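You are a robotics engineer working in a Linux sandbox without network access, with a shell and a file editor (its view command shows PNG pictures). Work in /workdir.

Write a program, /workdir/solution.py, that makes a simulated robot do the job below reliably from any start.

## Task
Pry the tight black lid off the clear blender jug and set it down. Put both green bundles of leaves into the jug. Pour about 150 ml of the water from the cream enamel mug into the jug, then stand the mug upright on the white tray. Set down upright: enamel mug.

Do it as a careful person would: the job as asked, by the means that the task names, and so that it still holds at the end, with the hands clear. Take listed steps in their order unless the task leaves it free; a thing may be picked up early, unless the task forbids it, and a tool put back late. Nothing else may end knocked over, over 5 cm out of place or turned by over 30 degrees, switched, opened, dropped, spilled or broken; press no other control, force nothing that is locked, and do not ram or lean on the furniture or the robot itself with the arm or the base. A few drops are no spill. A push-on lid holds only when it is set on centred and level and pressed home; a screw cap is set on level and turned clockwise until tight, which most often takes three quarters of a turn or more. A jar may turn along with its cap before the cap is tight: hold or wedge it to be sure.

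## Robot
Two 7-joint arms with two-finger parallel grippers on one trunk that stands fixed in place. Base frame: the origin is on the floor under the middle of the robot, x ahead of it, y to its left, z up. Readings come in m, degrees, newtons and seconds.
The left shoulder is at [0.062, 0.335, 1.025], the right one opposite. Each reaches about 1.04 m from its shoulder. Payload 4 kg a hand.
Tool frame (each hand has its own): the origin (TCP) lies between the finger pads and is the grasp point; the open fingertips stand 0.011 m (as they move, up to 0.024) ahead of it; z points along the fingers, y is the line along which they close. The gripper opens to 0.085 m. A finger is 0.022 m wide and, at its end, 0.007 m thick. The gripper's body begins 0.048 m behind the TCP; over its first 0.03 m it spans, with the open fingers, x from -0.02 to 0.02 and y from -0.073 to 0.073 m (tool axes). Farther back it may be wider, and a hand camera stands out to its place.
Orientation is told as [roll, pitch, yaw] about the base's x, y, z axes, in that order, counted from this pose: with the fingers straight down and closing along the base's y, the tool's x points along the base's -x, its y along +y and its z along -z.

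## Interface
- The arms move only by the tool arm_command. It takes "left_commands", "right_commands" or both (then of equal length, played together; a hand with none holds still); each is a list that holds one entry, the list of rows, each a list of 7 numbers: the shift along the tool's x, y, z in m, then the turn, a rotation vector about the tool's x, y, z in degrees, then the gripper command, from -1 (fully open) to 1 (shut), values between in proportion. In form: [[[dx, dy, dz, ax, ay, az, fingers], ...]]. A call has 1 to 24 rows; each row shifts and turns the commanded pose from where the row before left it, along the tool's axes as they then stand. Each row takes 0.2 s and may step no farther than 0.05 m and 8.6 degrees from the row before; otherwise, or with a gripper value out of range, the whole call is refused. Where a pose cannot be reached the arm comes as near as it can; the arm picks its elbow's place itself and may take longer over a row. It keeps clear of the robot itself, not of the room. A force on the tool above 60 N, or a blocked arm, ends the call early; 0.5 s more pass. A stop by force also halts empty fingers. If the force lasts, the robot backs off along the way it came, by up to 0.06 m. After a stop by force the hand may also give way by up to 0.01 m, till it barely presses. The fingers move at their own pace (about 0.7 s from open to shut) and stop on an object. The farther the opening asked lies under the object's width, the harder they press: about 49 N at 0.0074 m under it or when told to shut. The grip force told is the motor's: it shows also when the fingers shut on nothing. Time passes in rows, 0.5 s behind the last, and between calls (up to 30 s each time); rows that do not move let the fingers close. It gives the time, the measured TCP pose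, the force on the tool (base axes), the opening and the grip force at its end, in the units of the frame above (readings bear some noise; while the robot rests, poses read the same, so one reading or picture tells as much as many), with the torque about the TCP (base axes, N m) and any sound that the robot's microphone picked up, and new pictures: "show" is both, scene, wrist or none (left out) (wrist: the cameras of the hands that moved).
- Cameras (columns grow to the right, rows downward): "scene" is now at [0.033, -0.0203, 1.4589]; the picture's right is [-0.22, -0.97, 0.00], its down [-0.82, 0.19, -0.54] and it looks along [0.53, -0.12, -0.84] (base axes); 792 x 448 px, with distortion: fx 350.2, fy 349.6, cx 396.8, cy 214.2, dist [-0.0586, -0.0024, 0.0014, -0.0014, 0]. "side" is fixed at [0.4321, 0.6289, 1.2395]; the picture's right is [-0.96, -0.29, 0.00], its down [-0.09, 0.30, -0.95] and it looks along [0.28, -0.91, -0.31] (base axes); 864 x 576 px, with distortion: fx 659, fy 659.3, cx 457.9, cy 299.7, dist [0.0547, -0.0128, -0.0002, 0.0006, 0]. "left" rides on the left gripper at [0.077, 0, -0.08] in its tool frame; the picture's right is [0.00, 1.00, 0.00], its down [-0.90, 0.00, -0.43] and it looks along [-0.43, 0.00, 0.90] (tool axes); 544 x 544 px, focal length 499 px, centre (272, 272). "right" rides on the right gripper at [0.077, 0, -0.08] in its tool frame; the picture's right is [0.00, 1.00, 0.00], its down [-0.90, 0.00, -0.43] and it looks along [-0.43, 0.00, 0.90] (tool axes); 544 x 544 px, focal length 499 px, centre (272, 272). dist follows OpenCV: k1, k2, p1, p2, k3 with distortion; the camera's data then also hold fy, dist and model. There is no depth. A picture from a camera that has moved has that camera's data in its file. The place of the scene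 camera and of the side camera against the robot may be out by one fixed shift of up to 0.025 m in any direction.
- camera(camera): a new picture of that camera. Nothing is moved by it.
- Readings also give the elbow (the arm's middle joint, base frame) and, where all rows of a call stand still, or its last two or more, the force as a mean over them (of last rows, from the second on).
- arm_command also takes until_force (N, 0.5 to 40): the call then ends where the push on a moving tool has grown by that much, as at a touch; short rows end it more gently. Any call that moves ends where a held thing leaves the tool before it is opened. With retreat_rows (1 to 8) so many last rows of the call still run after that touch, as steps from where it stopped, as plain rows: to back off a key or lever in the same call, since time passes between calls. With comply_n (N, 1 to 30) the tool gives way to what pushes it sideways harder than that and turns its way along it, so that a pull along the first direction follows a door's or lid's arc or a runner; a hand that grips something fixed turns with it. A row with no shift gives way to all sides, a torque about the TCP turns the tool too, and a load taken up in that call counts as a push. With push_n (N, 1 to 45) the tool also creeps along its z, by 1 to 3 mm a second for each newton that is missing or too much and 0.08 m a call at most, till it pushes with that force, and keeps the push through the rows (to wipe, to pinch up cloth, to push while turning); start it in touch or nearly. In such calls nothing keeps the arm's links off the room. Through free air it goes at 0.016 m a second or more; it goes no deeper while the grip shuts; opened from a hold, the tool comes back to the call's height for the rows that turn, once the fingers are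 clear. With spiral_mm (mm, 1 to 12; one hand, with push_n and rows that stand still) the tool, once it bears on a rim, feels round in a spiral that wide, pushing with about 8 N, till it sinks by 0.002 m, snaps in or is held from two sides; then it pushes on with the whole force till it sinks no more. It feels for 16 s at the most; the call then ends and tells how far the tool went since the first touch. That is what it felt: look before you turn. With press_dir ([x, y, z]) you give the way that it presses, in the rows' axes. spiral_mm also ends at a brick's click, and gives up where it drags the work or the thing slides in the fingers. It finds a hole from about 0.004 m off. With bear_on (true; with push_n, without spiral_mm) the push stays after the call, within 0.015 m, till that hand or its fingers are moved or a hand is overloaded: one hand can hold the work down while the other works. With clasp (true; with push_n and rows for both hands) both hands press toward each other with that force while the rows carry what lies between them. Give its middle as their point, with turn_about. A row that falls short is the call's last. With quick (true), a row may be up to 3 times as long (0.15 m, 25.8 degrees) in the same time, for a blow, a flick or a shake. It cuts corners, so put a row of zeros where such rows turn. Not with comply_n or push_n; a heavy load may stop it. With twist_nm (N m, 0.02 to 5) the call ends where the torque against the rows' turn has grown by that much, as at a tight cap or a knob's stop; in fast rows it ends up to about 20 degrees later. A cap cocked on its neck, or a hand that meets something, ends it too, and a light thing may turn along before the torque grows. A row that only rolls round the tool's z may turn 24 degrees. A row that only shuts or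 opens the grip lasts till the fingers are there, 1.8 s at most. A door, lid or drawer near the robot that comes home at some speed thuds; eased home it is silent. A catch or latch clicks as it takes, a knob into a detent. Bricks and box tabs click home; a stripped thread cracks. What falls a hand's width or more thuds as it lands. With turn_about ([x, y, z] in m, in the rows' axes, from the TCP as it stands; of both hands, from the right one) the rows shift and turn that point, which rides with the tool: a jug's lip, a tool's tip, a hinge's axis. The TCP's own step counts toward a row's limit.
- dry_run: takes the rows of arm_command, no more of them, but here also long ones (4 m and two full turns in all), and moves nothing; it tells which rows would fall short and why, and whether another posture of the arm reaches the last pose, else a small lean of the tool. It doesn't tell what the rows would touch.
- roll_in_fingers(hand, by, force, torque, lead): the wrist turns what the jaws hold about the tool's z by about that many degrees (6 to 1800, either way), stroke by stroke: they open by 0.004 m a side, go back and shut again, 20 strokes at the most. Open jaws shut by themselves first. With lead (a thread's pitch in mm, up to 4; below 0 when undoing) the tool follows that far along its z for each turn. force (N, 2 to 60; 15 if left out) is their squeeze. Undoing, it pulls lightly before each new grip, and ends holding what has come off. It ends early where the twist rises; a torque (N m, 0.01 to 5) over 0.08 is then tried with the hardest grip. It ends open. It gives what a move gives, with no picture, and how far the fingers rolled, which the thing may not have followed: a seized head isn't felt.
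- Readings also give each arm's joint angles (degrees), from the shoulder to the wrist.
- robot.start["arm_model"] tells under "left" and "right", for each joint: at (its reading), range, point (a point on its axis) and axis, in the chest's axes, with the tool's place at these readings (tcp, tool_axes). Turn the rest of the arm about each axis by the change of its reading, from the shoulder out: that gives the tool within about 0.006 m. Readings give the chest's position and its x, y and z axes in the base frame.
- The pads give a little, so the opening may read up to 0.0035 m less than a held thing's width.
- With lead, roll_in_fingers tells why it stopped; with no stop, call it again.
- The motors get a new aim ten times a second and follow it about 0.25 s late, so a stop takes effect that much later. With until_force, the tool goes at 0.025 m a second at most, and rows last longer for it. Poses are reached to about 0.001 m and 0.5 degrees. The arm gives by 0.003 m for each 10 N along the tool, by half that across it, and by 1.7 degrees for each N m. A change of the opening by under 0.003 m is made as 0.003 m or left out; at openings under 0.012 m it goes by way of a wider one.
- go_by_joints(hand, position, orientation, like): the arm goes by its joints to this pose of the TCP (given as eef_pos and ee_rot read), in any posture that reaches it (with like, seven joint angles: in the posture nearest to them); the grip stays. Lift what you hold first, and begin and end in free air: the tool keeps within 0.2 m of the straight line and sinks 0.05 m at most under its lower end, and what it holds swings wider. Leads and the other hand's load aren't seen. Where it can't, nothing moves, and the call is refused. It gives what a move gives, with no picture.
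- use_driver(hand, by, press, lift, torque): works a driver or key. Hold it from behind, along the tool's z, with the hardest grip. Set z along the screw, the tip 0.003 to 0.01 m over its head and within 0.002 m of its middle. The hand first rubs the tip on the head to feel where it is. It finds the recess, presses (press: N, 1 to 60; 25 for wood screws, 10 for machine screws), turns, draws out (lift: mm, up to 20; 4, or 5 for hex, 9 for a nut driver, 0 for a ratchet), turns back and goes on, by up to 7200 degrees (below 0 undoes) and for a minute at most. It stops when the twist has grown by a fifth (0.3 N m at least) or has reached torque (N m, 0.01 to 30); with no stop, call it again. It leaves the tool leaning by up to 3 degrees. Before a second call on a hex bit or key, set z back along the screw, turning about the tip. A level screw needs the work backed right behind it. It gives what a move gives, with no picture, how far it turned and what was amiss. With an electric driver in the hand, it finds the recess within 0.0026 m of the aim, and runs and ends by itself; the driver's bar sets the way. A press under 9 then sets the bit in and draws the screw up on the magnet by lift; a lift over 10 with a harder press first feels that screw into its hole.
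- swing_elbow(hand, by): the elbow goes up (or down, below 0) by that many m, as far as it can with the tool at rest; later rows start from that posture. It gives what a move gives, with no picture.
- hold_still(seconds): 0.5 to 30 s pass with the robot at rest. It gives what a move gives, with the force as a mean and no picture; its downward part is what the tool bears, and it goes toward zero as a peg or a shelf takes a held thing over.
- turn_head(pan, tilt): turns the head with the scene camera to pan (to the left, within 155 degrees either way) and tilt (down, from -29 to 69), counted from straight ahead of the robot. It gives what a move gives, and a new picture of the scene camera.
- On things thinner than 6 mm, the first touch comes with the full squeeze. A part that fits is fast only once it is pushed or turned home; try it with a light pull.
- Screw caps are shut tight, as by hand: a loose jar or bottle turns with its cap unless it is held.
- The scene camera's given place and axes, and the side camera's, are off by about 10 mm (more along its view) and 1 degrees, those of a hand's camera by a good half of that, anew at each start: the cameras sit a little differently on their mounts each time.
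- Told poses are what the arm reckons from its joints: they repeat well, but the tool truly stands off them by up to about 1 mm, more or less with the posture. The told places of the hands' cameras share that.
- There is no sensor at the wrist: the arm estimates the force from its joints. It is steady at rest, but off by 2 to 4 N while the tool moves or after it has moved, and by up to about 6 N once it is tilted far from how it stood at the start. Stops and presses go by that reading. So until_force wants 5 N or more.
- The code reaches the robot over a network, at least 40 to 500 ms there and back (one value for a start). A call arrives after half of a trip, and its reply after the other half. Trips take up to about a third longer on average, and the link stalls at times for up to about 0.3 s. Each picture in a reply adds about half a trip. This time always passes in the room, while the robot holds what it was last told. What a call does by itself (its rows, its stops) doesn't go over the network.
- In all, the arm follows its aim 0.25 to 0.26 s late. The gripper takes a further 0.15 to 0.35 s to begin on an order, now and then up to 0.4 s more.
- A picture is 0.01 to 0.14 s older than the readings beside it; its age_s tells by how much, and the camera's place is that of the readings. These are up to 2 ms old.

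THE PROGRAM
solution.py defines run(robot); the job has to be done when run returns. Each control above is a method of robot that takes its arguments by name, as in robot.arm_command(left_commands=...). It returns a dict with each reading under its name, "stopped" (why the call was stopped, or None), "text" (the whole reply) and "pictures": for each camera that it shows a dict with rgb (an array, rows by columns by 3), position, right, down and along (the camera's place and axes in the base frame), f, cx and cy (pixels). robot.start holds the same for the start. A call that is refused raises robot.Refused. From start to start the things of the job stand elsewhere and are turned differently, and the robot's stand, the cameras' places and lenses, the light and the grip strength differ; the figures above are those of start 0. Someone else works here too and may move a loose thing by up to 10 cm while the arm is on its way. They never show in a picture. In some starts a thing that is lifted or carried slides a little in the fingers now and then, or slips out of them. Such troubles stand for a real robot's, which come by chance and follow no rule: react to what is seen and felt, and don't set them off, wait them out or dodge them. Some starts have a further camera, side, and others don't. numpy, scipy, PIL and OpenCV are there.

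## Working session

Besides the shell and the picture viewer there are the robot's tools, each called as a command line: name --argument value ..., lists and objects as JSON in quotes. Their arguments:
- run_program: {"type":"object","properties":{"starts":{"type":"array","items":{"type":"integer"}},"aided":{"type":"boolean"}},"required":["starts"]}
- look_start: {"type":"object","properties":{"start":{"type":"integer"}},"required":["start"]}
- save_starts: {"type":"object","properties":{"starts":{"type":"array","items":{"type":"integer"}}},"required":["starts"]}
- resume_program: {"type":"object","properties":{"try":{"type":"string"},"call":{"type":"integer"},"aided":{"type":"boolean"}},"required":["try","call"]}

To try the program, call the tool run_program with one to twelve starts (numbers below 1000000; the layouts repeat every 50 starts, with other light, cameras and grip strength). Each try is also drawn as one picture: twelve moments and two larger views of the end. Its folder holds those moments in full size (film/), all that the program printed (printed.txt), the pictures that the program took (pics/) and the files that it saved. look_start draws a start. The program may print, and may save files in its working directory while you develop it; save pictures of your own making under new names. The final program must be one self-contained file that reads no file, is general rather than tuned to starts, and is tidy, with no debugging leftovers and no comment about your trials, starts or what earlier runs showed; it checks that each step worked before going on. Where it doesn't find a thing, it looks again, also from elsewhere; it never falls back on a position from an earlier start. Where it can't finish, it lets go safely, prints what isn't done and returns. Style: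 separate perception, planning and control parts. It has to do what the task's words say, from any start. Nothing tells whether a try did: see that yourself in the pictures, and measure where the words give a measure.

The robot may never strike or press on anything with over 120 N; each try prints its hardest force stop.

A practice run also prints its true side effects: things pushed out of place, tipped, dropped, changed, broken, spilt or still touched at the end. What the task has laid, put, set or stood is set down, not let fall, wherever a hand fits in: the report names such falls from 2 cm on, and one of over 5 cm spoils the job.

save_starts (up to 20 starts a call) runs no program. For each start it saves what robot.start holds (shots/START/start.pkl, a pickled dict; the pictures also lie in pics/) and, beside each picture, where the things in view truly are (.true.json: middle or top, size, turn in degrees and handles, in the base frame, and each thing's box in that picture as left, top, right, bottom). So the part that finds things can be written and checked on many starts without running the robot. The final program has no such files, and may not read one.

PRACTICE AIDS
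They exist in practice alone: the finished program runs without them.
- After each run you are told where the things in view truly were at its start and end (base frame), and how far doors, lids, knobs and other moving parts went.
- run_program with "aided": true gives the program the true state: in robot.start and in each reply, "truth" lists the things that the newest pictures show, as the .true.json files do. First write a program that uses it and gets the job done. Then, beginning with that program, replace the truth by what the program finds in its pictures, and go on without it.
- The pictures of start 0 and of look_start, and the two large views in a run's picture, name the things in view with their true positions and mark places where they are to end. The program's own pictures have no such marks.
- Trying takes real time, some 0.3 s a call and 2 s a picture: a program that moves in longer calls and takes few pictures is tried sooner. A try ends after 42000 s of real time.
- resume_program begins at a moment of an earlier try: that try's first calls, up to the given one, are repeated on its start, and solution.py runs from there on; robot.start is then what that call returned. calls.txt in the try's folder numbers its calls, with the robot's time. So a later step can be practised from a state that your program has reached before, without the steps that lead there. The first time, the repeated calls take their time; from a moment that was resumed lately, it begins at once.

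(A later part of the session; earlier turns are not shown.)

View /workdir/dev/m1.jpg

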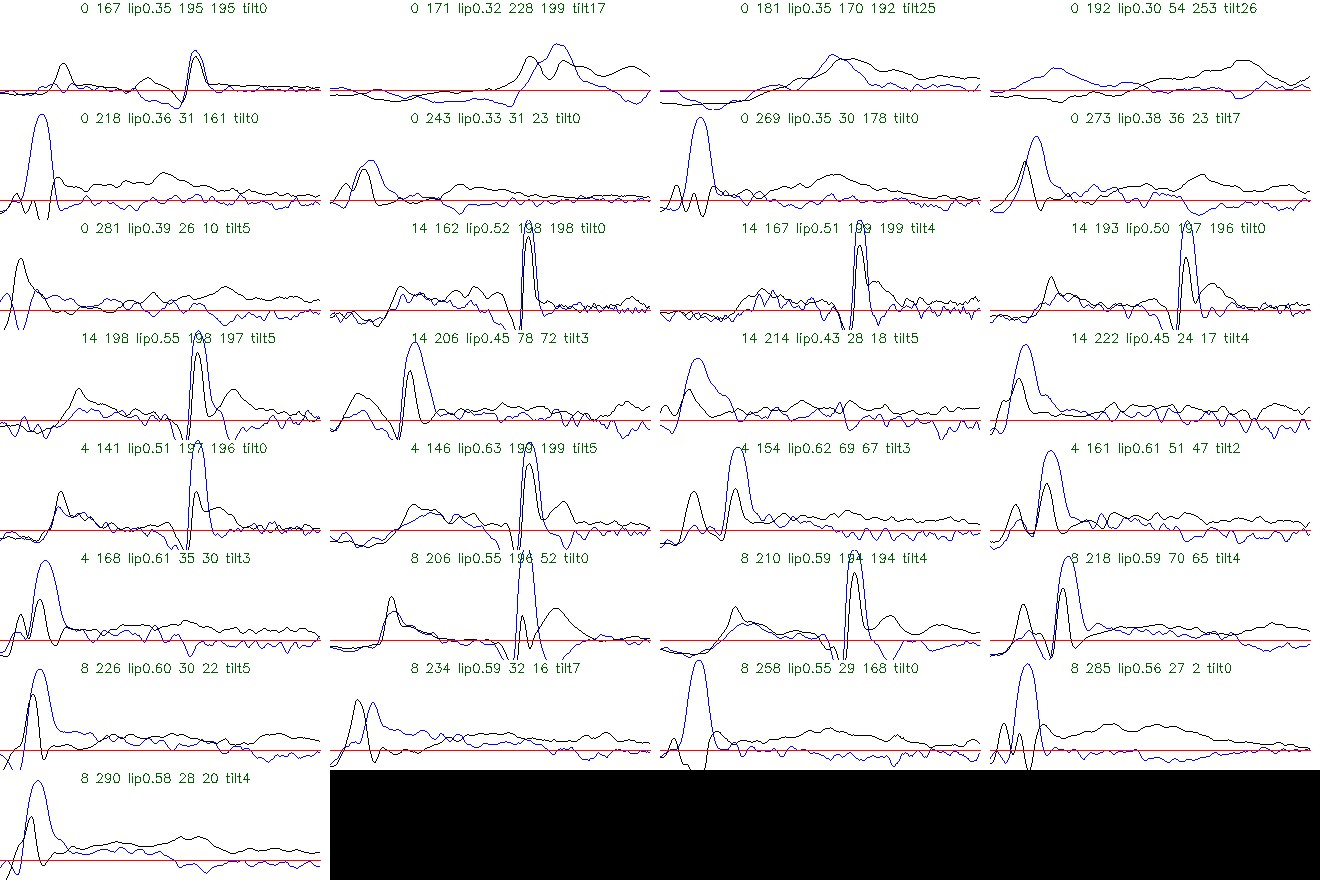

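```bash
cd /workdir && ls && wc -l src/*.py dev/*.py && cat src/a_head.py src/b_geom.py
```

```text
__pycache__
build.sh
dev
pics
runs
shots
solution.py
src
start0
    83 src/a_head.py
    94 src/b_geom.py
   369 src/c_perc.py
   300 src/d_plan.py
   422 src/e_task.py
   207 src/f_ctrl.py
   289 src/g_base.py
   460 src/h_job.py
    18 dev/aid.py
    54 dev/collect.py
    14 dev/crop.py
    24 dev/ds.py
    25 dev/e1.py
    27 dev/e2.py
    19 dev/e3.py
    22 dev/e4.py
    14 dev/e5.py
    32 dev/e6.py
    28 dev/e7.py
    37 dev/e8.py
    45 dev/e9.py
    15 dev/fitpol.py
    42 dev/geo.py
    33 dev/layouts.py
    16 dev/leaves.py
   113 dev/mock.py
    16 dev/mont.py
   111 dev/overlay.py
    13 dev/pm.py
    33 dev/rec.py
     7 dev/resume.py
    60 dev/rimtest.py
    12 dev/summ.py
    33 dev/top.py
    17 dev/water.py
    40 dev/wfit.py
    12 dev/why.py
    17 dev/x1.py
    30 dev/x2.py
    87 dev/xlib.py
  3290 total
"""Pry the lid off a blender jug, put two bundles of leaves in, pour in 150 ml of water
and stand the mug on the tray.

Parts, in order: dimensions, geometry, perception, planning, control, the job.
Lengths are in metres and angles in degrees. A pose is a 4 x 4 matrix in the base frame.
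"""
import itertools
from contextlib import suppress
from dataclasses import dataclass, field, replace

import cv2
import numpy as np
from scipy import ndimage
from scipy.optimize import brentq, least_squares
from scipy.spatial import cKDTree
from scipy.spatial.transform import Rotation

# ======================================================================================
# Dimensions
# ======================================================================================


@dataclass(frozen=True)
class Vessel:
    """A round vessel. Its frame is at its foot, with x toward the handle."""
    foot_r: float
    rim_r: float
    height: float
    handle_r: float            # from the axis to the middle of the handle's upright bar
    handle_z: tuple            # heights of the handle's lower and upper bar
    bar_r: float
    wall: float = 0.003

    @property
    def bars(self):
        low, high = self.handle_z
        corners = np.array([(self.foot_r, 0, low), (self.handle_r, 0, low),
                            (self.handle_r, 0, high), (self.rim_r + 0.008, 0, high)])
        return list(zip(corners, corners[1:]))


JUG = Vessel(0.043, 0.0585, 0.185, 0.093, (0.048, 0.162), 0.0075)
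MUG = Vessel(0.038, 0.040, 0.090, 0.063, (0.022, 0.073), 0.005)
JUG_FLOOR = 0.022              # with the blades
MUG_FLOOR = 0.003
WATER_ML = 150.0

LID_R, LID_PLATE, LID_HEIGHT = 0.061, 0.012, 0.036
KNOB_R, KNOB_TOP_R = 0.0195, 0.018
BUNDLE_LENGTH, BUNDLE_R = 0.15, 0.021
LONE_BUNDLE_TOP = JUG_FLOOR + BUNDLE_LENGTH    # as high as a single bundle can stand in the jug

COUNTER_Z, COUNTER_DEPTH = 0.76, 0.47
OVEN_FRONT, OVEN_BACK = 0.08, 0.44             # behind the counter's front edge
TRAY_HALF, TRAY_FLOOR_Z, TRAY_RIM_Z = np.array([0.19, 0.12]), 0.764, 0.776
BOX_HALF, BOX_TOP_Z = np.array([0.13, 0.09]), 0.83

FULL_OPENING = 0.085
PAD_CORNERS = ((-0.007, 0.0), (0.009, 0.0))    # (x, z from the tip) of its innermost and top points
PAD_EDGE_X = -0.011
CAMERA_PLACE, CAMERA_DIP = np.array([0.077, 0.0, -0.08]), 25.5
UP = np.array([0.0, 0.0, 1.0])


class Failed(Exception):
    """A step could not be done."""


class Refused(Failed):
    """The robot did not take a call."""


class NoWay(Failed):
    """An arm has no free way to where it should go."""


class Missing(Failed):
    """A thing was not found."""


class Slipped(Failed):
    """A held thing left the fingers."""


# ======================================================================================
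# Geometry
# ======================================================================================

def unit(vector):
    vector = np.asarray(vector, float)
    return vector / np.maximum(np.linalg.norm(vector, axis=-1, keepdims=True), 1e-12)


def wrap(angle):
    return (angle + 180.0) % 360.0 - 180.0


def heading(azimuth, dip=0.0):
    """Unit vector at this azimuth, dipping below the horizon by dip."""
    azimuth, dip = np.radians(azimuth), np.radians(dip)
    return np.array([np.cos(azimuth) * np.cos(dip), np.sin(azimuth) * np.cos(dip), -np.sin(dip)])


def azimuth_of(vector):
    return float(np.degrees(np.arctan2(vector[1], vector[0])))


def at_height(point, z):
    return np.array([point[0], point[1], z])


def distance_2d(a, b):
    return float(np.hypot(a[0] - b[0], a[1] - b[1]))


def turn(axis, angle):
    return Rotation.from_rotvec(unit(axis) * np.radians(angle)).as_matrix()


def make_pose(position, axes=np.eye(3)):
    pose = np.eye(4)
    pose[:3, :3], pose[:3, 3] = axes, position
    return pose


def standing_pose(foot, yaw):
    return make_pose(foot, turn(UP, yaw))


def tool_axes(azimuth, dip):
    """Fingers along heading(azimuth, dip), closing horizontally, the camera on top."""
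    along, closing = heading(azimuth, dip), heading(azimuth - 90)
    return np.column_stack([np.cross(closing, along), closing, along])


def shifted(pose, offset):
    return make_pose(pose[:3, 3] + offset, pose[:3, :3])


def backed_off(pose, distance):
    return shifted(pose, -distance * pose[:3, 2])


def transform(pose, points):
    """Points (n, 3) carried by one pose or by an array of poses."""
    return points @ np.swapaxes(pose[..., :3, :3], -1, -2) + pose[..., None, :3, 3]


def turn_between(a, b):
    """Rotation vectors in radians, in base axes, that take poses a to poses b."""
    change = b[..., :3, :3] @ np.swapaxes(a[..., :3, :3], -1, -2)
    vectors = Rotation.from_matrix(change.reshape(-1, 3, 3)).as_rotvec()
    return vectors.reshape(change.shape[:-1])


def separation(a, b):
    """Distance and angle between poses."""
    return (np.linalg.norm(b[..., :3, 3] - a[..., :3, 3], axis=-1),
            np.degrees(np.linalg.norm(turn_between(a, b), axis=-1)))


def densify(keys, step, turn_step):
    """Evenly spaced poses along paths given by their key poses (..., keys, 4, 4)."""
    poses = [keys[..., 0, :, :]]
    for index in range(1, keys.shape[-3]):
        a, b = keys[..., index - 1, :, :], keys[..., index, :, :]
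        distance, angle = separation(a, b)
        count = int(np.ceil(max(np.max(distance) / step, np.max(angle) / turn_step, 1e-6)))
        rotation = Rotation.from_rotvec(turn_between(a, b).reshape(-1, 3) / count).as_matrix()
        rotation = rotation.reshape(a.shape[:-2] + (3, 3))
        for _ in range(count):
            pose = poses[-1].copy()
            pose[..., :3, :3] = rotation @ pose[..., :3, :3]
            pose[..., :3, 3] += (b[..., :3, 3] - a[..., :3, 3]) / count
            poses.append(pose)
    return np.stack(poses, axis=-3)
```

```bash
cd /workdir && cat src/c_perc.py
```

```text
# ======================================================================================
# Perception
# ======================================================================================

class View:
    """A picture with its camera; mount_error corrects the camera's told pose."""

    def __init__(self, picture, mount_error=np.eye(4)):
        self.rgb = cv2.GaussianBlur(np.asarray(picture["rgb"], np.float32), (0, 0), 0.7) + 6
        self.light = np.log(self.rgb.mean(axis=2))
        red, green, blue = np.log(np.moveaxis(self.rgb, 2, 0))
        self.yellow = (red + green) / 2 - blue
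        self.leaf = np.clip(np.minimum(green - blue - 0.3, 2 * (green - red + 0.06)) / 0.15, 0, 1)
        self.wood = np.clip(np.minimum(red - blue - 0.6, 2 * (red - green - 0.08)) / 0.15, 0, 1)
        axes = np.column_stack([picture["right"], picture["down"], picture["along"]])
        self.pose = make_pose(picture["position"], Rotation.from_matrix(axes).as_matrix()) @ mount_error
        self.eye = self.pose[:3, 3]
        self.focal = np.array([picture["f"], picture.get("fy", picture["f"])])
        self.centre = np.array([picture["cx"], picture["cy"]]) - 0.5
        self.radial = np.array(picture.get("dist", [0.0, 0.0])[:2])

    def project(self, points):
        local = (points - self.eye) @ self.pose[:3, :3]
        flat = local[..., :2] / np.maximum(local[..., 2:], 1e-3)
        if self.radial.any():
            square = np.minimum(flat[..., :1] ** 2 + flat[..., 1:] ** 2, 2.2)
            flat = flat * (1 + square * (self.radial[0] + square * self.radial[1]))
        return self.centre + self.focal * flat

    def sample(self, image, points):
        """The image's values where the points show; NaN outside the picture."""
        pixels = np.clip(self.project(points), -9, 9999).astype(np.float32)
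        count = pixels.size // 2
        rows = np.resize(pixels, (count // 1024 + 1, 1024, 2))
        values = cv2.remap(image, rows, None, cv2.INTER_LINEAR, borderValue=np.nan)
        return values.ravel()[:count].reshape(pixels.shape[:-1])

    def contrast(self, brighter, darker, softness=0.2, image=None):
        """From -1 to 1 for each pair of points: how clearly the first is the brighter."""
        image = self.light if image is None else image
        step = self.sample(image, brighter) - self.sample(image, darker)
        return np.nan_to_num(step / (np.abs(step) + softness))


def grid(*axes):
    return np.stack(np.meshgrid(*axes, indexing="ij"), -1).reshape(-1, len(axes))


def ticks(middle, span, pitch):
    return middle + pitch * np.arange(-round(span / pitch), round(span / pitch) + 1)


def best_of(score, trials):
    """The row of trials that scores highest, and its score."""
    scores = np.concatenate([score(trials[index:index + 4000]) for index in range(0, len(trials), 4000)])
    return trials[np.argmax(scores)], float(scores.max())


def climb(score, guess, pitches, rounds=4):
    """Refine a guess on ever finer grids."""
    value = 0.0
    for pitch in np.outer(0.5 ** np.arange(rounds), pitches):
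        guess, value = best_of(score, grid(*[ticks(g, 3 * p, p) for g, p in zip(guess, pitch)]))
    return guess, value


def circle(radius, z, angles):
    angles = np.radians(angles)
    return np.stack(np.broadcast_arrays(radius * np.cos(angles), radius * np.sin(angles), z), -1)


def laid_out(points, places):
    """Points of a thing at each of the places, given as rows (x, y) or (x, y, yaw)."""
    yaw = np.radians(places[:, 2:]) if places.shape[1] > 2 else 0.0
    x = places[:, :1] + np.cos(yaw) * points[:, 0] - np.sin(yaw) * points[:, 1]
    y = places[:, 1:2] + np.sin(yaw) * points[:, 0] + np.cos(yaw) * points[:, 1]
    return np.stack([x, y, np.broadcast_to(points[:, 2], x.shape)], -1)


def edge_score(view, brighter, darker, softness=0.2, image=None):
    """A score for places of a thing that shows these pairs of brighter and darker points."""
    return lambda places: view.contrast(laid_out(brighter, places), laid_out(darker, places),
                                        softness, image).mean(axis=-1)


def seen_from(view, score):
    """The score for round things, whose points are given with x away from the camera."""
    def turned(places):
        away = places - view.eye[:2]
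        return score(np.column_stack([places, np.degrees(np.arctan2(away[:, 1], away[:, 0]))]))

    return turned


def outline(half, heights, spread):
    """Points round a rectangle that has been grown by spread; the corners are left out."""
    long, short = np.linspace(-0.85, 0.85, 9) * half[0], np.linspace(-0.8, 0.8, 6) * half[1]
    sides = [grid(long, [-half[1] - spread, half[1] + spread], heights),
             grid([-half[0] - spread, half[0] + spread], short, heights)]
    return np.vstack(sides)


def around(near, span, pitch):
    return grid(ticks(near[0], span[0], pitch), ticks(near[1], span[1], pitch))


def fingertip_marks(picture):
    """Innermost column and top row of the two finger pads, seen dark against the floor."""
    gray = cv2.GaussianBlur(np.asarray(picture["rgb"], np.float32).mean(axis=2), (0, 0), 1.0)
    height, width = gray.shape
    floor = np.median(gray[height * 5 // 8:height * 7 // 8, width * 3 // 8:width * 5 // 8])
    dark = cv2.morphologyEx(np.uint8(gray < 0.5 * floor), cv2.MORPH_OPEN, np.ones((5, 5), np.uint8))
    dark[:height * 9 // 16] = 0
    labels = cv2.connectedComponents(dark)[1]
    marks = []
    for inward, half in ((1, labels[:, :width // 2]), (-1, labels[:, width // 2:])):
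        low = half[-40:][half[-40:] > 0]
        if len(low) < 500:
            return None
        rows, columns = np.nonzero(labels == np.bincount(low).argmax())
        inner = np.sort(inward * columns)[-12:].mean() * inward
        marks += [inner + 0.5 * inward, np.sort(rows[np.abs(columns - inner) < 35])[:5].mean() - 0.5]
    return np.array(marks)


def fit_mount_error(shots):
    """How the hand's camera sits off its told pose, from (picture, tool pose, gap) shots.

    The corners of the pads give the shift; the pads' long edges add the tilt."""
    shots = [(View(picture), tool, gap, fingertip_marks(picture)) for picture, tool, gap in shots]
    shots = [shot for shot in shots if shot[3] is not None]
    edges = []

    def as_pose(values):
        return make_pose(values[:3], Rotation.from_rotvec(values[3:], degrees=True).as_matrix())

    def pixels(view, tool, values, points):
        seen_as = view.pose @ np.linalg.inv(view.pose @ as_pose(values)) @ tool
        return view.project(transform(seen_as, np.array(points)))

    def misses(values):
        errors = [values / [0.004, 0.004, 0.006, 0.6, 0.6, 0.6]]
        for view, tool, gap, marks in shots:
            corners = [(x, side * gap / 2, fingertip_reach(gap) + z)
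                       for side in (-1, 1) for x, z in PAD_CORNERS]
            errors.append((pixels(view, tool, values, corners)[range(4), [0, 1, 0, 1]] - marks) / 1.0)
        for view, tool, ends, found in edges:
            a, b = pixels(view, tool, values, ends)
            along = unit(b - a)
            errors.append((found - a) @ [along[1], -along[0]] / 0.6)
        return np.concatenate(errors)

    def fit(values):
        return least_squares(misses, values, x_scale=[0.004] * 3 + [0.6] * 3, loss="soft_l1").x

    values = fit(np.zeros(6))
    for (view, tool, gap, _), side in itertools.product(shots, (-1, 1)):
        ends = [(PAD_EDGE_X, side * gap / 2, fingertip_reach(gap) - back) for back in (0.006, 0.034)]
        gray, found = view.rgb.mean(axis=2), []
        for column, row in np.linspace(*pixels(view, tool, values, ends), 24).round().astype(int):
            if 0 <= row < gray.shape[0] and 8 <= column < gray.shape[1] - 8:
                rise = np.clip(-side * np.diff(gray[row, column - 8:column + 9]), 0, None) ** 2
                found.append((column - 7.5 + rise @ np.arange(16) / (rise.sum() + 1e-6), row))
        edges.append((view, tool, ends, np.reshape(found, (-1, 2))))
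    return as_pose(fit(values))


ALL_ROUND = np.arange(0, 360, 7.5)


def find_counter_front(view):
    """x of the dark counter's front edge, from that edge and the pale wall behind it."""
    def points(spread):
        along = np.arange(-0.45, 0.45, 0.02)
        return np.vstack([grid([-spread], along, [COUNTER_Z]),
                          grid([COUNTER_DEPTH], along, [COUNTER_Z + spread])])

    trials = grid(np.arange(0.35, 0.75, 0.002), [0.0])
    return best_of(edge_score(view, points(0.005), points(-0.005), 0.4), trials)[0][0]


def find_oven_side(view, front):
    """y of the black oven's side, from its foot and its rear edge against the wall."""
    def points(spread):
        return np.vstack([grid([OVEN_BACK], [spread], np.arange(0.80, 1.0, 0.005)),
                          grid(np.arange(OVEN_FRONT + 0.02, OVEN_BACK - 0.05, 0.01), [spread], [COUNTER_Z])])

    shadows = np.minimum(view.light, np.percentile(view.light, 25))
    edges = [edge_score(view, points(0.005), points(-inside), 0.4, shadows) for inside in (0.005, 0.03)]
    trials = grid([front], np.arange(-0.8, -0.3, 0.002))
    return best_of(lambda places: np.minimum(edges[0](places), edges[1](places)), trials)[0][1]


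def find_rectangle(view, image, half, heights, near, span, yaws):
    """(x, y, yaw) of a rectangle that is bright in the image, and how clearly it shows."""
    def score(spread):
        return edge_score(view, outline(half, heights, -spread), outline(half, heights, spread), 0.4, image)

    trials = grid(ticks(near[0], span[0], 0.016), ticks(near[1], span[1], 0.016), yaws)
    guess, _ = best_of(score(0.014), trials)
    guess, _ = climb(score(0.007), guess, [0.005, 0.005, 2], 2)
    return climb(score(0.003), guess, [0.002, 0.002, 0.6], 2)


def find_tray(view, near, span, yaws=np.arange(-90, 90, 6)):
    image = np.minimum(view.light + view.leaf, np.percentile(view.light, 70))
    return find_rectangle(view, image, TRAY_HALF, [TRAY_RIM_Z], near, span, yaws)


def find_box(view, near, span):
    return find_rectangle(view, view.wood, BOX_HALF, [COUNTER_Z, BOX_TOP_Z], near, span, [-6, 0, 6])


def spot_mug(view, near, span):
    """Roughly where the pale mug stands against the dark counter, and how clearly."""
    def points(spread):
        radius = MUG.rim_r + spread
        return np.vstack([grid([0], [-radius, radius], np.linspace(0.02, 0.08, 5)),
                          circle(radius, MUG.height + spread, np.arange(-60, 61, 20)),
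                          circle(radius, -spread, np.arange(120, 241, 20))]) + COUNTER_Z * UP

    return best_of(seen_from(view, edge_score(view, points(-0.007), points(0.007), 0.4)),
                   around(near, span, 0.005))


def rim_marks(vessel, spread):
    """Points on a vessel's pale rim and, in step with them, points inside and outside it."""
    middle, inner, outer = (circle(vessel.rim_r + offset, vessel.height, ALL_ROUND)
                            for offset in (-vessel.wall / 2, -vessel.wall - spread, spread))
    return np.vstack([middle, middle]), np.vstack([inner, outer])


def find_rim(view, vessel, near, span):
    """The foot of a vessel that stands near a point, by its rim, and how clearly that shows.

    Stretch by stretch, the rim is either brighter or yellower than what lies beside it."""
    def score(spread):
        def stretches(places):
            rim, beside = (laid_out(marks + near[2] * UP, places) for marks in rim_marks(vessel, spread))
            cues = np.array([view.contrast(rim, beside, 0.11, image) for image in (view.light, view.yellow)])
            return cues.reshape(2, len(places), 16, -1).mean(axis=3).max(axis=0).mean(axis=1)

        return stretches

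    guess, _ = best_of(score(0.003), around(near, span, 0.002))
    guess, clarity = climb(score(0.0015), guess, [0.001, 0.001])
    return at_height(guess, near[2]), clarity


def find_lid(view, near, span):
    """The middle of the lid's underside, by its pale knob, and how clearly that shows.

    The knob has to be brighter than the lid on every side, and the lid evenly dark."""
    angles, far_side, top_z = ALL_ROUND[::3], np.arange(-96, 97, 6), near[2] + LID_HEIGHT
    rings = [circle(0.012, top_z - 0.003, angles),
             circle(0.03, top_z - 0.01 + 0.01 * np.cos(np.radians(angles)), angles),
             circle(0.047, top_z - 0.02 + 0.005 * np.cos(np.radians(angles)), angles)]

    def rim(spread):
        return edge_score(view, circle(KNOB_TOP_R - spread, top_z, far_side),
                          circle(KNOB_TOP_R + spread, top_z, far_side), 0.3)

    def blob(places):
        knob, inner, outer = (laid_out(ring, places) for ring in rings)
        weakest = np.sort(view.contrast(knob, inner, 0.3), axis=-1)[:, :5].mean(axis=-1)
        uneven = np.abs(view.contrast(inner, outer, 0.5)).mean(axis=-1)
        return np.minimum(weakest, rim(0.005)(places)) - uneven

    guess, clarity = best_of(seen_from(view, blob), around(near, span, 0.004))
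    for spread in (0.004, 0.0015):
        guess, _ = climb(seen_from(view, rim(spread)), guess, [spread / 2] * 2, 3)
    return at_height(guess, near[2]), clarity


def find_handle(vessel, sightings):
    """The azimuth of a pale handle, from (view, foot) pairs, and its lead over any other."""
    azimuths, total = np.arange(360.0), 0
    for (view, foot), bar in itertools.product(sightings, vessel.bars[1:]):
        line = laid_out(np.linspace(*bar, 10)[1:-1] + foot[2] * UP, grid([foot[0]], [foot[1]], azimuths))
        across = np.cross(unit(line[:, -1:] - line[:, :1]), unit(line - view.eye))
        sides = [np.mean([view.contrast(line + inner * side, line + outer * side)
                          for inner, outer in ((0, 1.5), (0.6, 1.4))], axis=0)
                 for side in (vessel.bar_r * unit(across), -vessel.bar_r * unit(across))]
        total += (np.clip(np.minimum(*sides), 0, 1) * np.linalg.norm(across, axis=-1)).mean(axis=1)
    total = ndimage.gaussian_filter1d(total, 1.5, mode="wrap")
    best = azimuths[np.argmax(total)]
    return wrap(best), total.max() - total[np.abs(wrap(azimuths - best)) > 15].max()


def find_bundles(view, near, span, jug, pitch=0.003):
    """(x, y, yaw) of each bundle that lies near a point and at its height, outside the jug."""
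    xs, ys, z = ticks(near[0], span[0], pitch), ticks(near[1], span[1], pitch), near[2]
    spots = grid(xs, ys, [z]).reshape(len(xs), len(ys), 3)
    green = np.nan_to_num(view.sample(view.leaf, spots)) > 0.5
    for height in np.linspace(0.03, JUG.height + 0.03, 7):
        offsets = np.cross(jug[:3, 3] + height * UP - view.eye, unit(spots - view.eye))
        green &= np.linalg.norm(offsets, axis=-1) > JUG.rim_r
    core = spots[ndimage.distance_transform_edt(green) * pitch > 0.012]
    along = np.linspace(-0.05, 0.05, 7)

    def points(spread):
        end = BUNDLE_LENGTH / 2 + spread
        return np.vstack([grid(along, [-BUNDLE_R - spread, BUNDLE_R + spread], [z]),
                          grid([-end, end], [-0.006, 0, 0.006], [z])])

    def score(places):
        edges = sum(edge_score(view, points(-spread), points(spread), 0.5, view.leaf)(places)
                    for spread in (0.003, 0.006, 0.01)) / 2
        return edges * np.nan_to_num(view.sample(view.leaf, laid_out(grid(along, [0], [z]), places))).mean(-1)

    found = []
    while len(core) * pitch ** 2 > 0.0006 and len(found) < 2:
        yaws, places = np.arange(-90, 90, 8), core[::1 + len(core) // 600, :2]
        trials = np.column_stack([np.repeat(places, len(yaws), axis=0), np.tile(yaws, len(places))])
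        place, clarity = climb(score, best_of(score, trials)[0], [0.002, 0.002, 2], 2)
        if clarity < 0.3:
            break
        found.append(place)
        ends = laid_out(grid([-0.06, 0.06], [0], [z]), place[None])[0]
        core = core[Rod(*ends, BUNDLE_R + 0.008).distance(core) > 0]
    return found


def find_leaves(above, beside, jug):
    """Points in the jug's upper half and over it where there may be leaves, in the jug's frame.

    The view from beside counts only over the wall. Slivers are reflections and are left out."""
    across = ticks(0, 0.06, 0.004)
    points = grid(across, across, ticks(JUG.height, 0.08, 0.004))
    green = [view.sample(view.leaf, transform(jug, points)) > 0.5 for view in (above, beside)]
    filled = (green[0] & (green[1] | (points[:, 2] < LONE_BUNDLE_TOP))
              & (np.hypot(points[:, 0], points[:, 1]) < JUG.rim_r))
    ball = np.linalg.norm(np.indices((7, 7, 7)) - 3, axis=0) < 3.1
    return points[ndimage.binary_opening(filled.reshape(len(across), len(across), -1), ball).ravel()]


def fit_held_mug(view, expected):
    """The pose of the mug right under the hand's camera, by its rim, and how clearly it shows."""
    def poses(changes):
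        moved = np.tile(np.eye(4), (len(changes), 1, 1))
        tilts = np.column_stack([changes[:, 3:], np.zeros(len(changes))])
        moved[:, :3, :3] = Rotation.from_rotvec(tilts, degrees=True).as_matrix()
        moved[:, :3, 3] = changes[:, :3] + MUG.height * (UP - moved[:, :3, 2])
        return expected @ moved

    def score(spread):
        marks = rim_marks(MUG, spread)
        return lambda changes: view.contrast(*(transform(poses(changes), points) for points in marks),
                                             0.12).mean(axis=-1)

    change, _ = best_of(score(0.002), grid(*[ticks(0, 0.008, 0.002)] * 2, ticks(0, 0.016, 0.002),
                                           *[ticks(0, 8, 4)] * 2))
    for spread, pitch in ((0.001, 0.001), (0.0005, 0.0004)):
        change, clarity = climb(score(spread), change, [pitch] * 3 + [pitch * 1500] * 2, 1)
    return poses(change[None])[0], clarity


def find_water(view, mug):
    """Millilitres in the mug, by the bluish water's edge on the far wall, and its clarity."""
    depths = np.arange(MUG_FLOOR, MUG.height - 0.004, 0.0002)
    far_side = azimuth_of(mug[:3, 3] - view.eye) + np.arange(-60, 61, 2)
    middles = transform(mug, depths[:, None] * UP)
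    wall = middles[:, None] + circle(MUG.rim_r - MUG.wall, 0, far_side)
    blueness = view.sample(np.log(view.rgb[..., 2] / view.rgb[..., 0]), wall)
    step = -ndimage.gaussian_filter1d(np.nan_to_num(blueness), 3, axis=0, order=1) * 7.5
    step = np.nanmedian(np.where(np.isnan(blueness), np.nan, step), axis=1)
    depth = depths[np.nanargmax(step)] - MUG_FLOOR
    return 1e6 * np.pi * (MUG.rim_r - MUG.wall) ** 2 * depth, np.nanmax(step)
```

```bash
cd /workdir && cat dev/wfit.py dev/rec.py
```

```text
import sys;sys.path.insert(0,'/workdir/dev')
from rec import *
from scipy import ndimage
MUG=S.MUG;UP=S.UP;RIN=.0368;BEAD=.0016
def lip_marks(view,mug,spread):
    ang=np.arange(0,360,5.)
    line=S.transform(mug,S.circle(MUG.rim_r-BEAD,MUG.height-BEAD,ang));tang=S.circle(1,0,ang+90)@mug[:3,:3].T
    ray=S.unit(line-view.eye);out=S.unit(np.cross(ray,tang))
    out*=np.sign(np.einsum('ij,ij->i',out,line-S.transform(mug,np.array([[0,0,MUG.height-BEAD]]))))[:,None]
    return [line+k*out for k in(BEAD-spread,BEAD+spread,spread-BEAD,-spread-BEAD)]
def lip_score(view,mug,spread):
    marks=lip_marks(view,mug,spread)
    def score(sh):
        a,b,c,d=(m+(sh@mug[:3,:3].T)[:,None] for m in marks)
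        o=view.contrast(a,b,.1).reshape(len(sh),12,-1).mean(2)
        return (np.abs(o).mean(1)+view.contrast(c,d,.1).mean(1))/2
    return score
def fit_lip(view,mug):
    sh,_=S.best_of(lip_score(view,mug,.0014),S.grid(S.ticks(0,.009,.0015),S.ticks(0,.009,.0015),S.ticks(-.008,.016,.002)))
    for sp in(.0008,.0004):
        m=S.shifted(mug,mug[:3,:3]@sh);d,c=S.climb(lip_score(view,m,sp),np.zeros(3),[sp/2,sp/2,sp],2);sh=sh+d
    return S.shifted(mug,mug[:3,:3]@sh),c
def profiles(view,mug):
    depths=np.arange(0,.08,.00025);ang=S.azimuth_of(mug[:3,3]-view.eye)+np.arange(-90,91,3)
    wall=S.transform(mug,depths[:,None]*UP)[:,None]+S.circle(RIN,0,ang)
    lg=np.log(view.rgb);out=[]
    for im,soft in((lg[...,2]-lg[...,0],.04),(-view.light,.12)):
        c=view.contrast(wall-.001*UP,wall+.001*UP,soft,np.ascontiguousarray(im));out.append(c.mean(1))
    return depths,out
if __name__=='__main__':
  ims=[]
  for run,name,a,r,t in recs(sys.argv[1],'fit_held_mug'):
    v=a[0];m=t[[k for k in t if 'enamel' in k][0]]
    if m[2]<0.84: H=np.linalg.inv(v.pose)@a[1]
    mug,c=fit_lip(v,v.pose@H);H=np.linalg.inv(v.pose)@mug
    d,(b,l)=profiles(v,mug)
    im=np.full((110,330,3),255,np.uint8)
    for y,col in((b,(255,0,0)),(l,(0,0,0))): cv2.polylines(im,[np.int32(np.c_[np.arange(len(y)),90-y*110])],0,col)
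    cv2.line(im,(0,90),(320,90),(0,0,255));cv2.putText(im,f'{run[9:]} {v.n} lip{c:.2f} {(d[b.argmax()]-.003)*4254:.0f} {(d[l.argmax()]-.003)*4254:.0f} tilt{m[4]:.0f}',(80,12),0,.42,(0,90,0),1);ims.append(im)
  sheet(ims,4)
import pickle,glob,cv2,numpy as np,sys,importlib.util,warnings
warnings.simplefilter('ignore')
np.set_printoptions(precision=4,suppress=True,linewidth=200)
def load_sol():
    src=''.join(open(f).read() for f in sorted(glob.glob('/workdir/src/[a-z]_*.py')))
    open('/tmp/sol_plain.py','w').write(src)
    sp=importlib.util.spec_from_file_location('sol_plain','/tmp/sol_plain.py');m=importlib.util.module_from_spec(sp);sys.modules['sol_plain']=m;sp.loader.exec_module(m);return m
S=load_sol()
def unpack(v):
    if isinstance(v,tuple) and len(v)==3 and isinstance(v[0],str) and v[0]=='VIEW':
        p,me=v[2];p=dict(p,rgb=cv2.imdecode(p['rgb'],1));w=S.View(p,me);w.n=v[1];w.raw=p['rgb'];return w
    if isinstance(v,str) and v in('JUG','MUG'): return getattr(S,v)
    if isinstance(v,list): return [unpack(x) for x in v]
    return v
def recs(pat,*names):
    for f in sorted(glob.glob(f'/workdir/runs/{pat}*/rec.pkl')):
        for name,a,r,t in pickle.load(open(f,'rb')):
            if not names or name in names: yield f.split('/')[-2],name,unpack(a),r,t
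def crop(view,pts,size=260,margin=20,draw=(),gain=1):
    px=view.project(np.asarray(pts));lo,hi=px.min(0)-margin,px.max(0)+margin;c=(lo+hi)/2;s=size/(hi-lo).max()
    M=np.array([[s,0,size/2-s*c[0]],[0,s,size/2-s*c[1]]])
    im=cv2.warpAffine(np.clip(view.raw*float(gain),0,255).astype(np.uint8)[...,::-1].copy(),M,(size,size),flags=cv2.INTER_CUBIC)
    for P,col in draw:
        for p in view.project(np.asarray(P)): 
            q=M@[*p,1];cv2.circle(im,(int(round(q[0])),int(round(q[1]))),1,col,-1)
    cv2.putText(im,str(view.n),(2,12),0,.45,(0,255,255),1);return im
def sheet(ims,cols,out='/workdir/dev/m1.jpg'):
    ims=list(ims)
    while len(ims)%cols: ims.append(np.zeros_like(ims[0]))
    cv2.imwrite(out,np.vstack([np.hstack(ims[i:i+cols]) for i in range(0,len(ims),cols)]),[1,90])
def axis(t,name='blender jug'):
    v=t[[k for k in t if name in k][0]];d=0.0235 if 'jug' in name else 0.014
    return v[:2]-d*S.heading(v[3])[:2],v[3]
```

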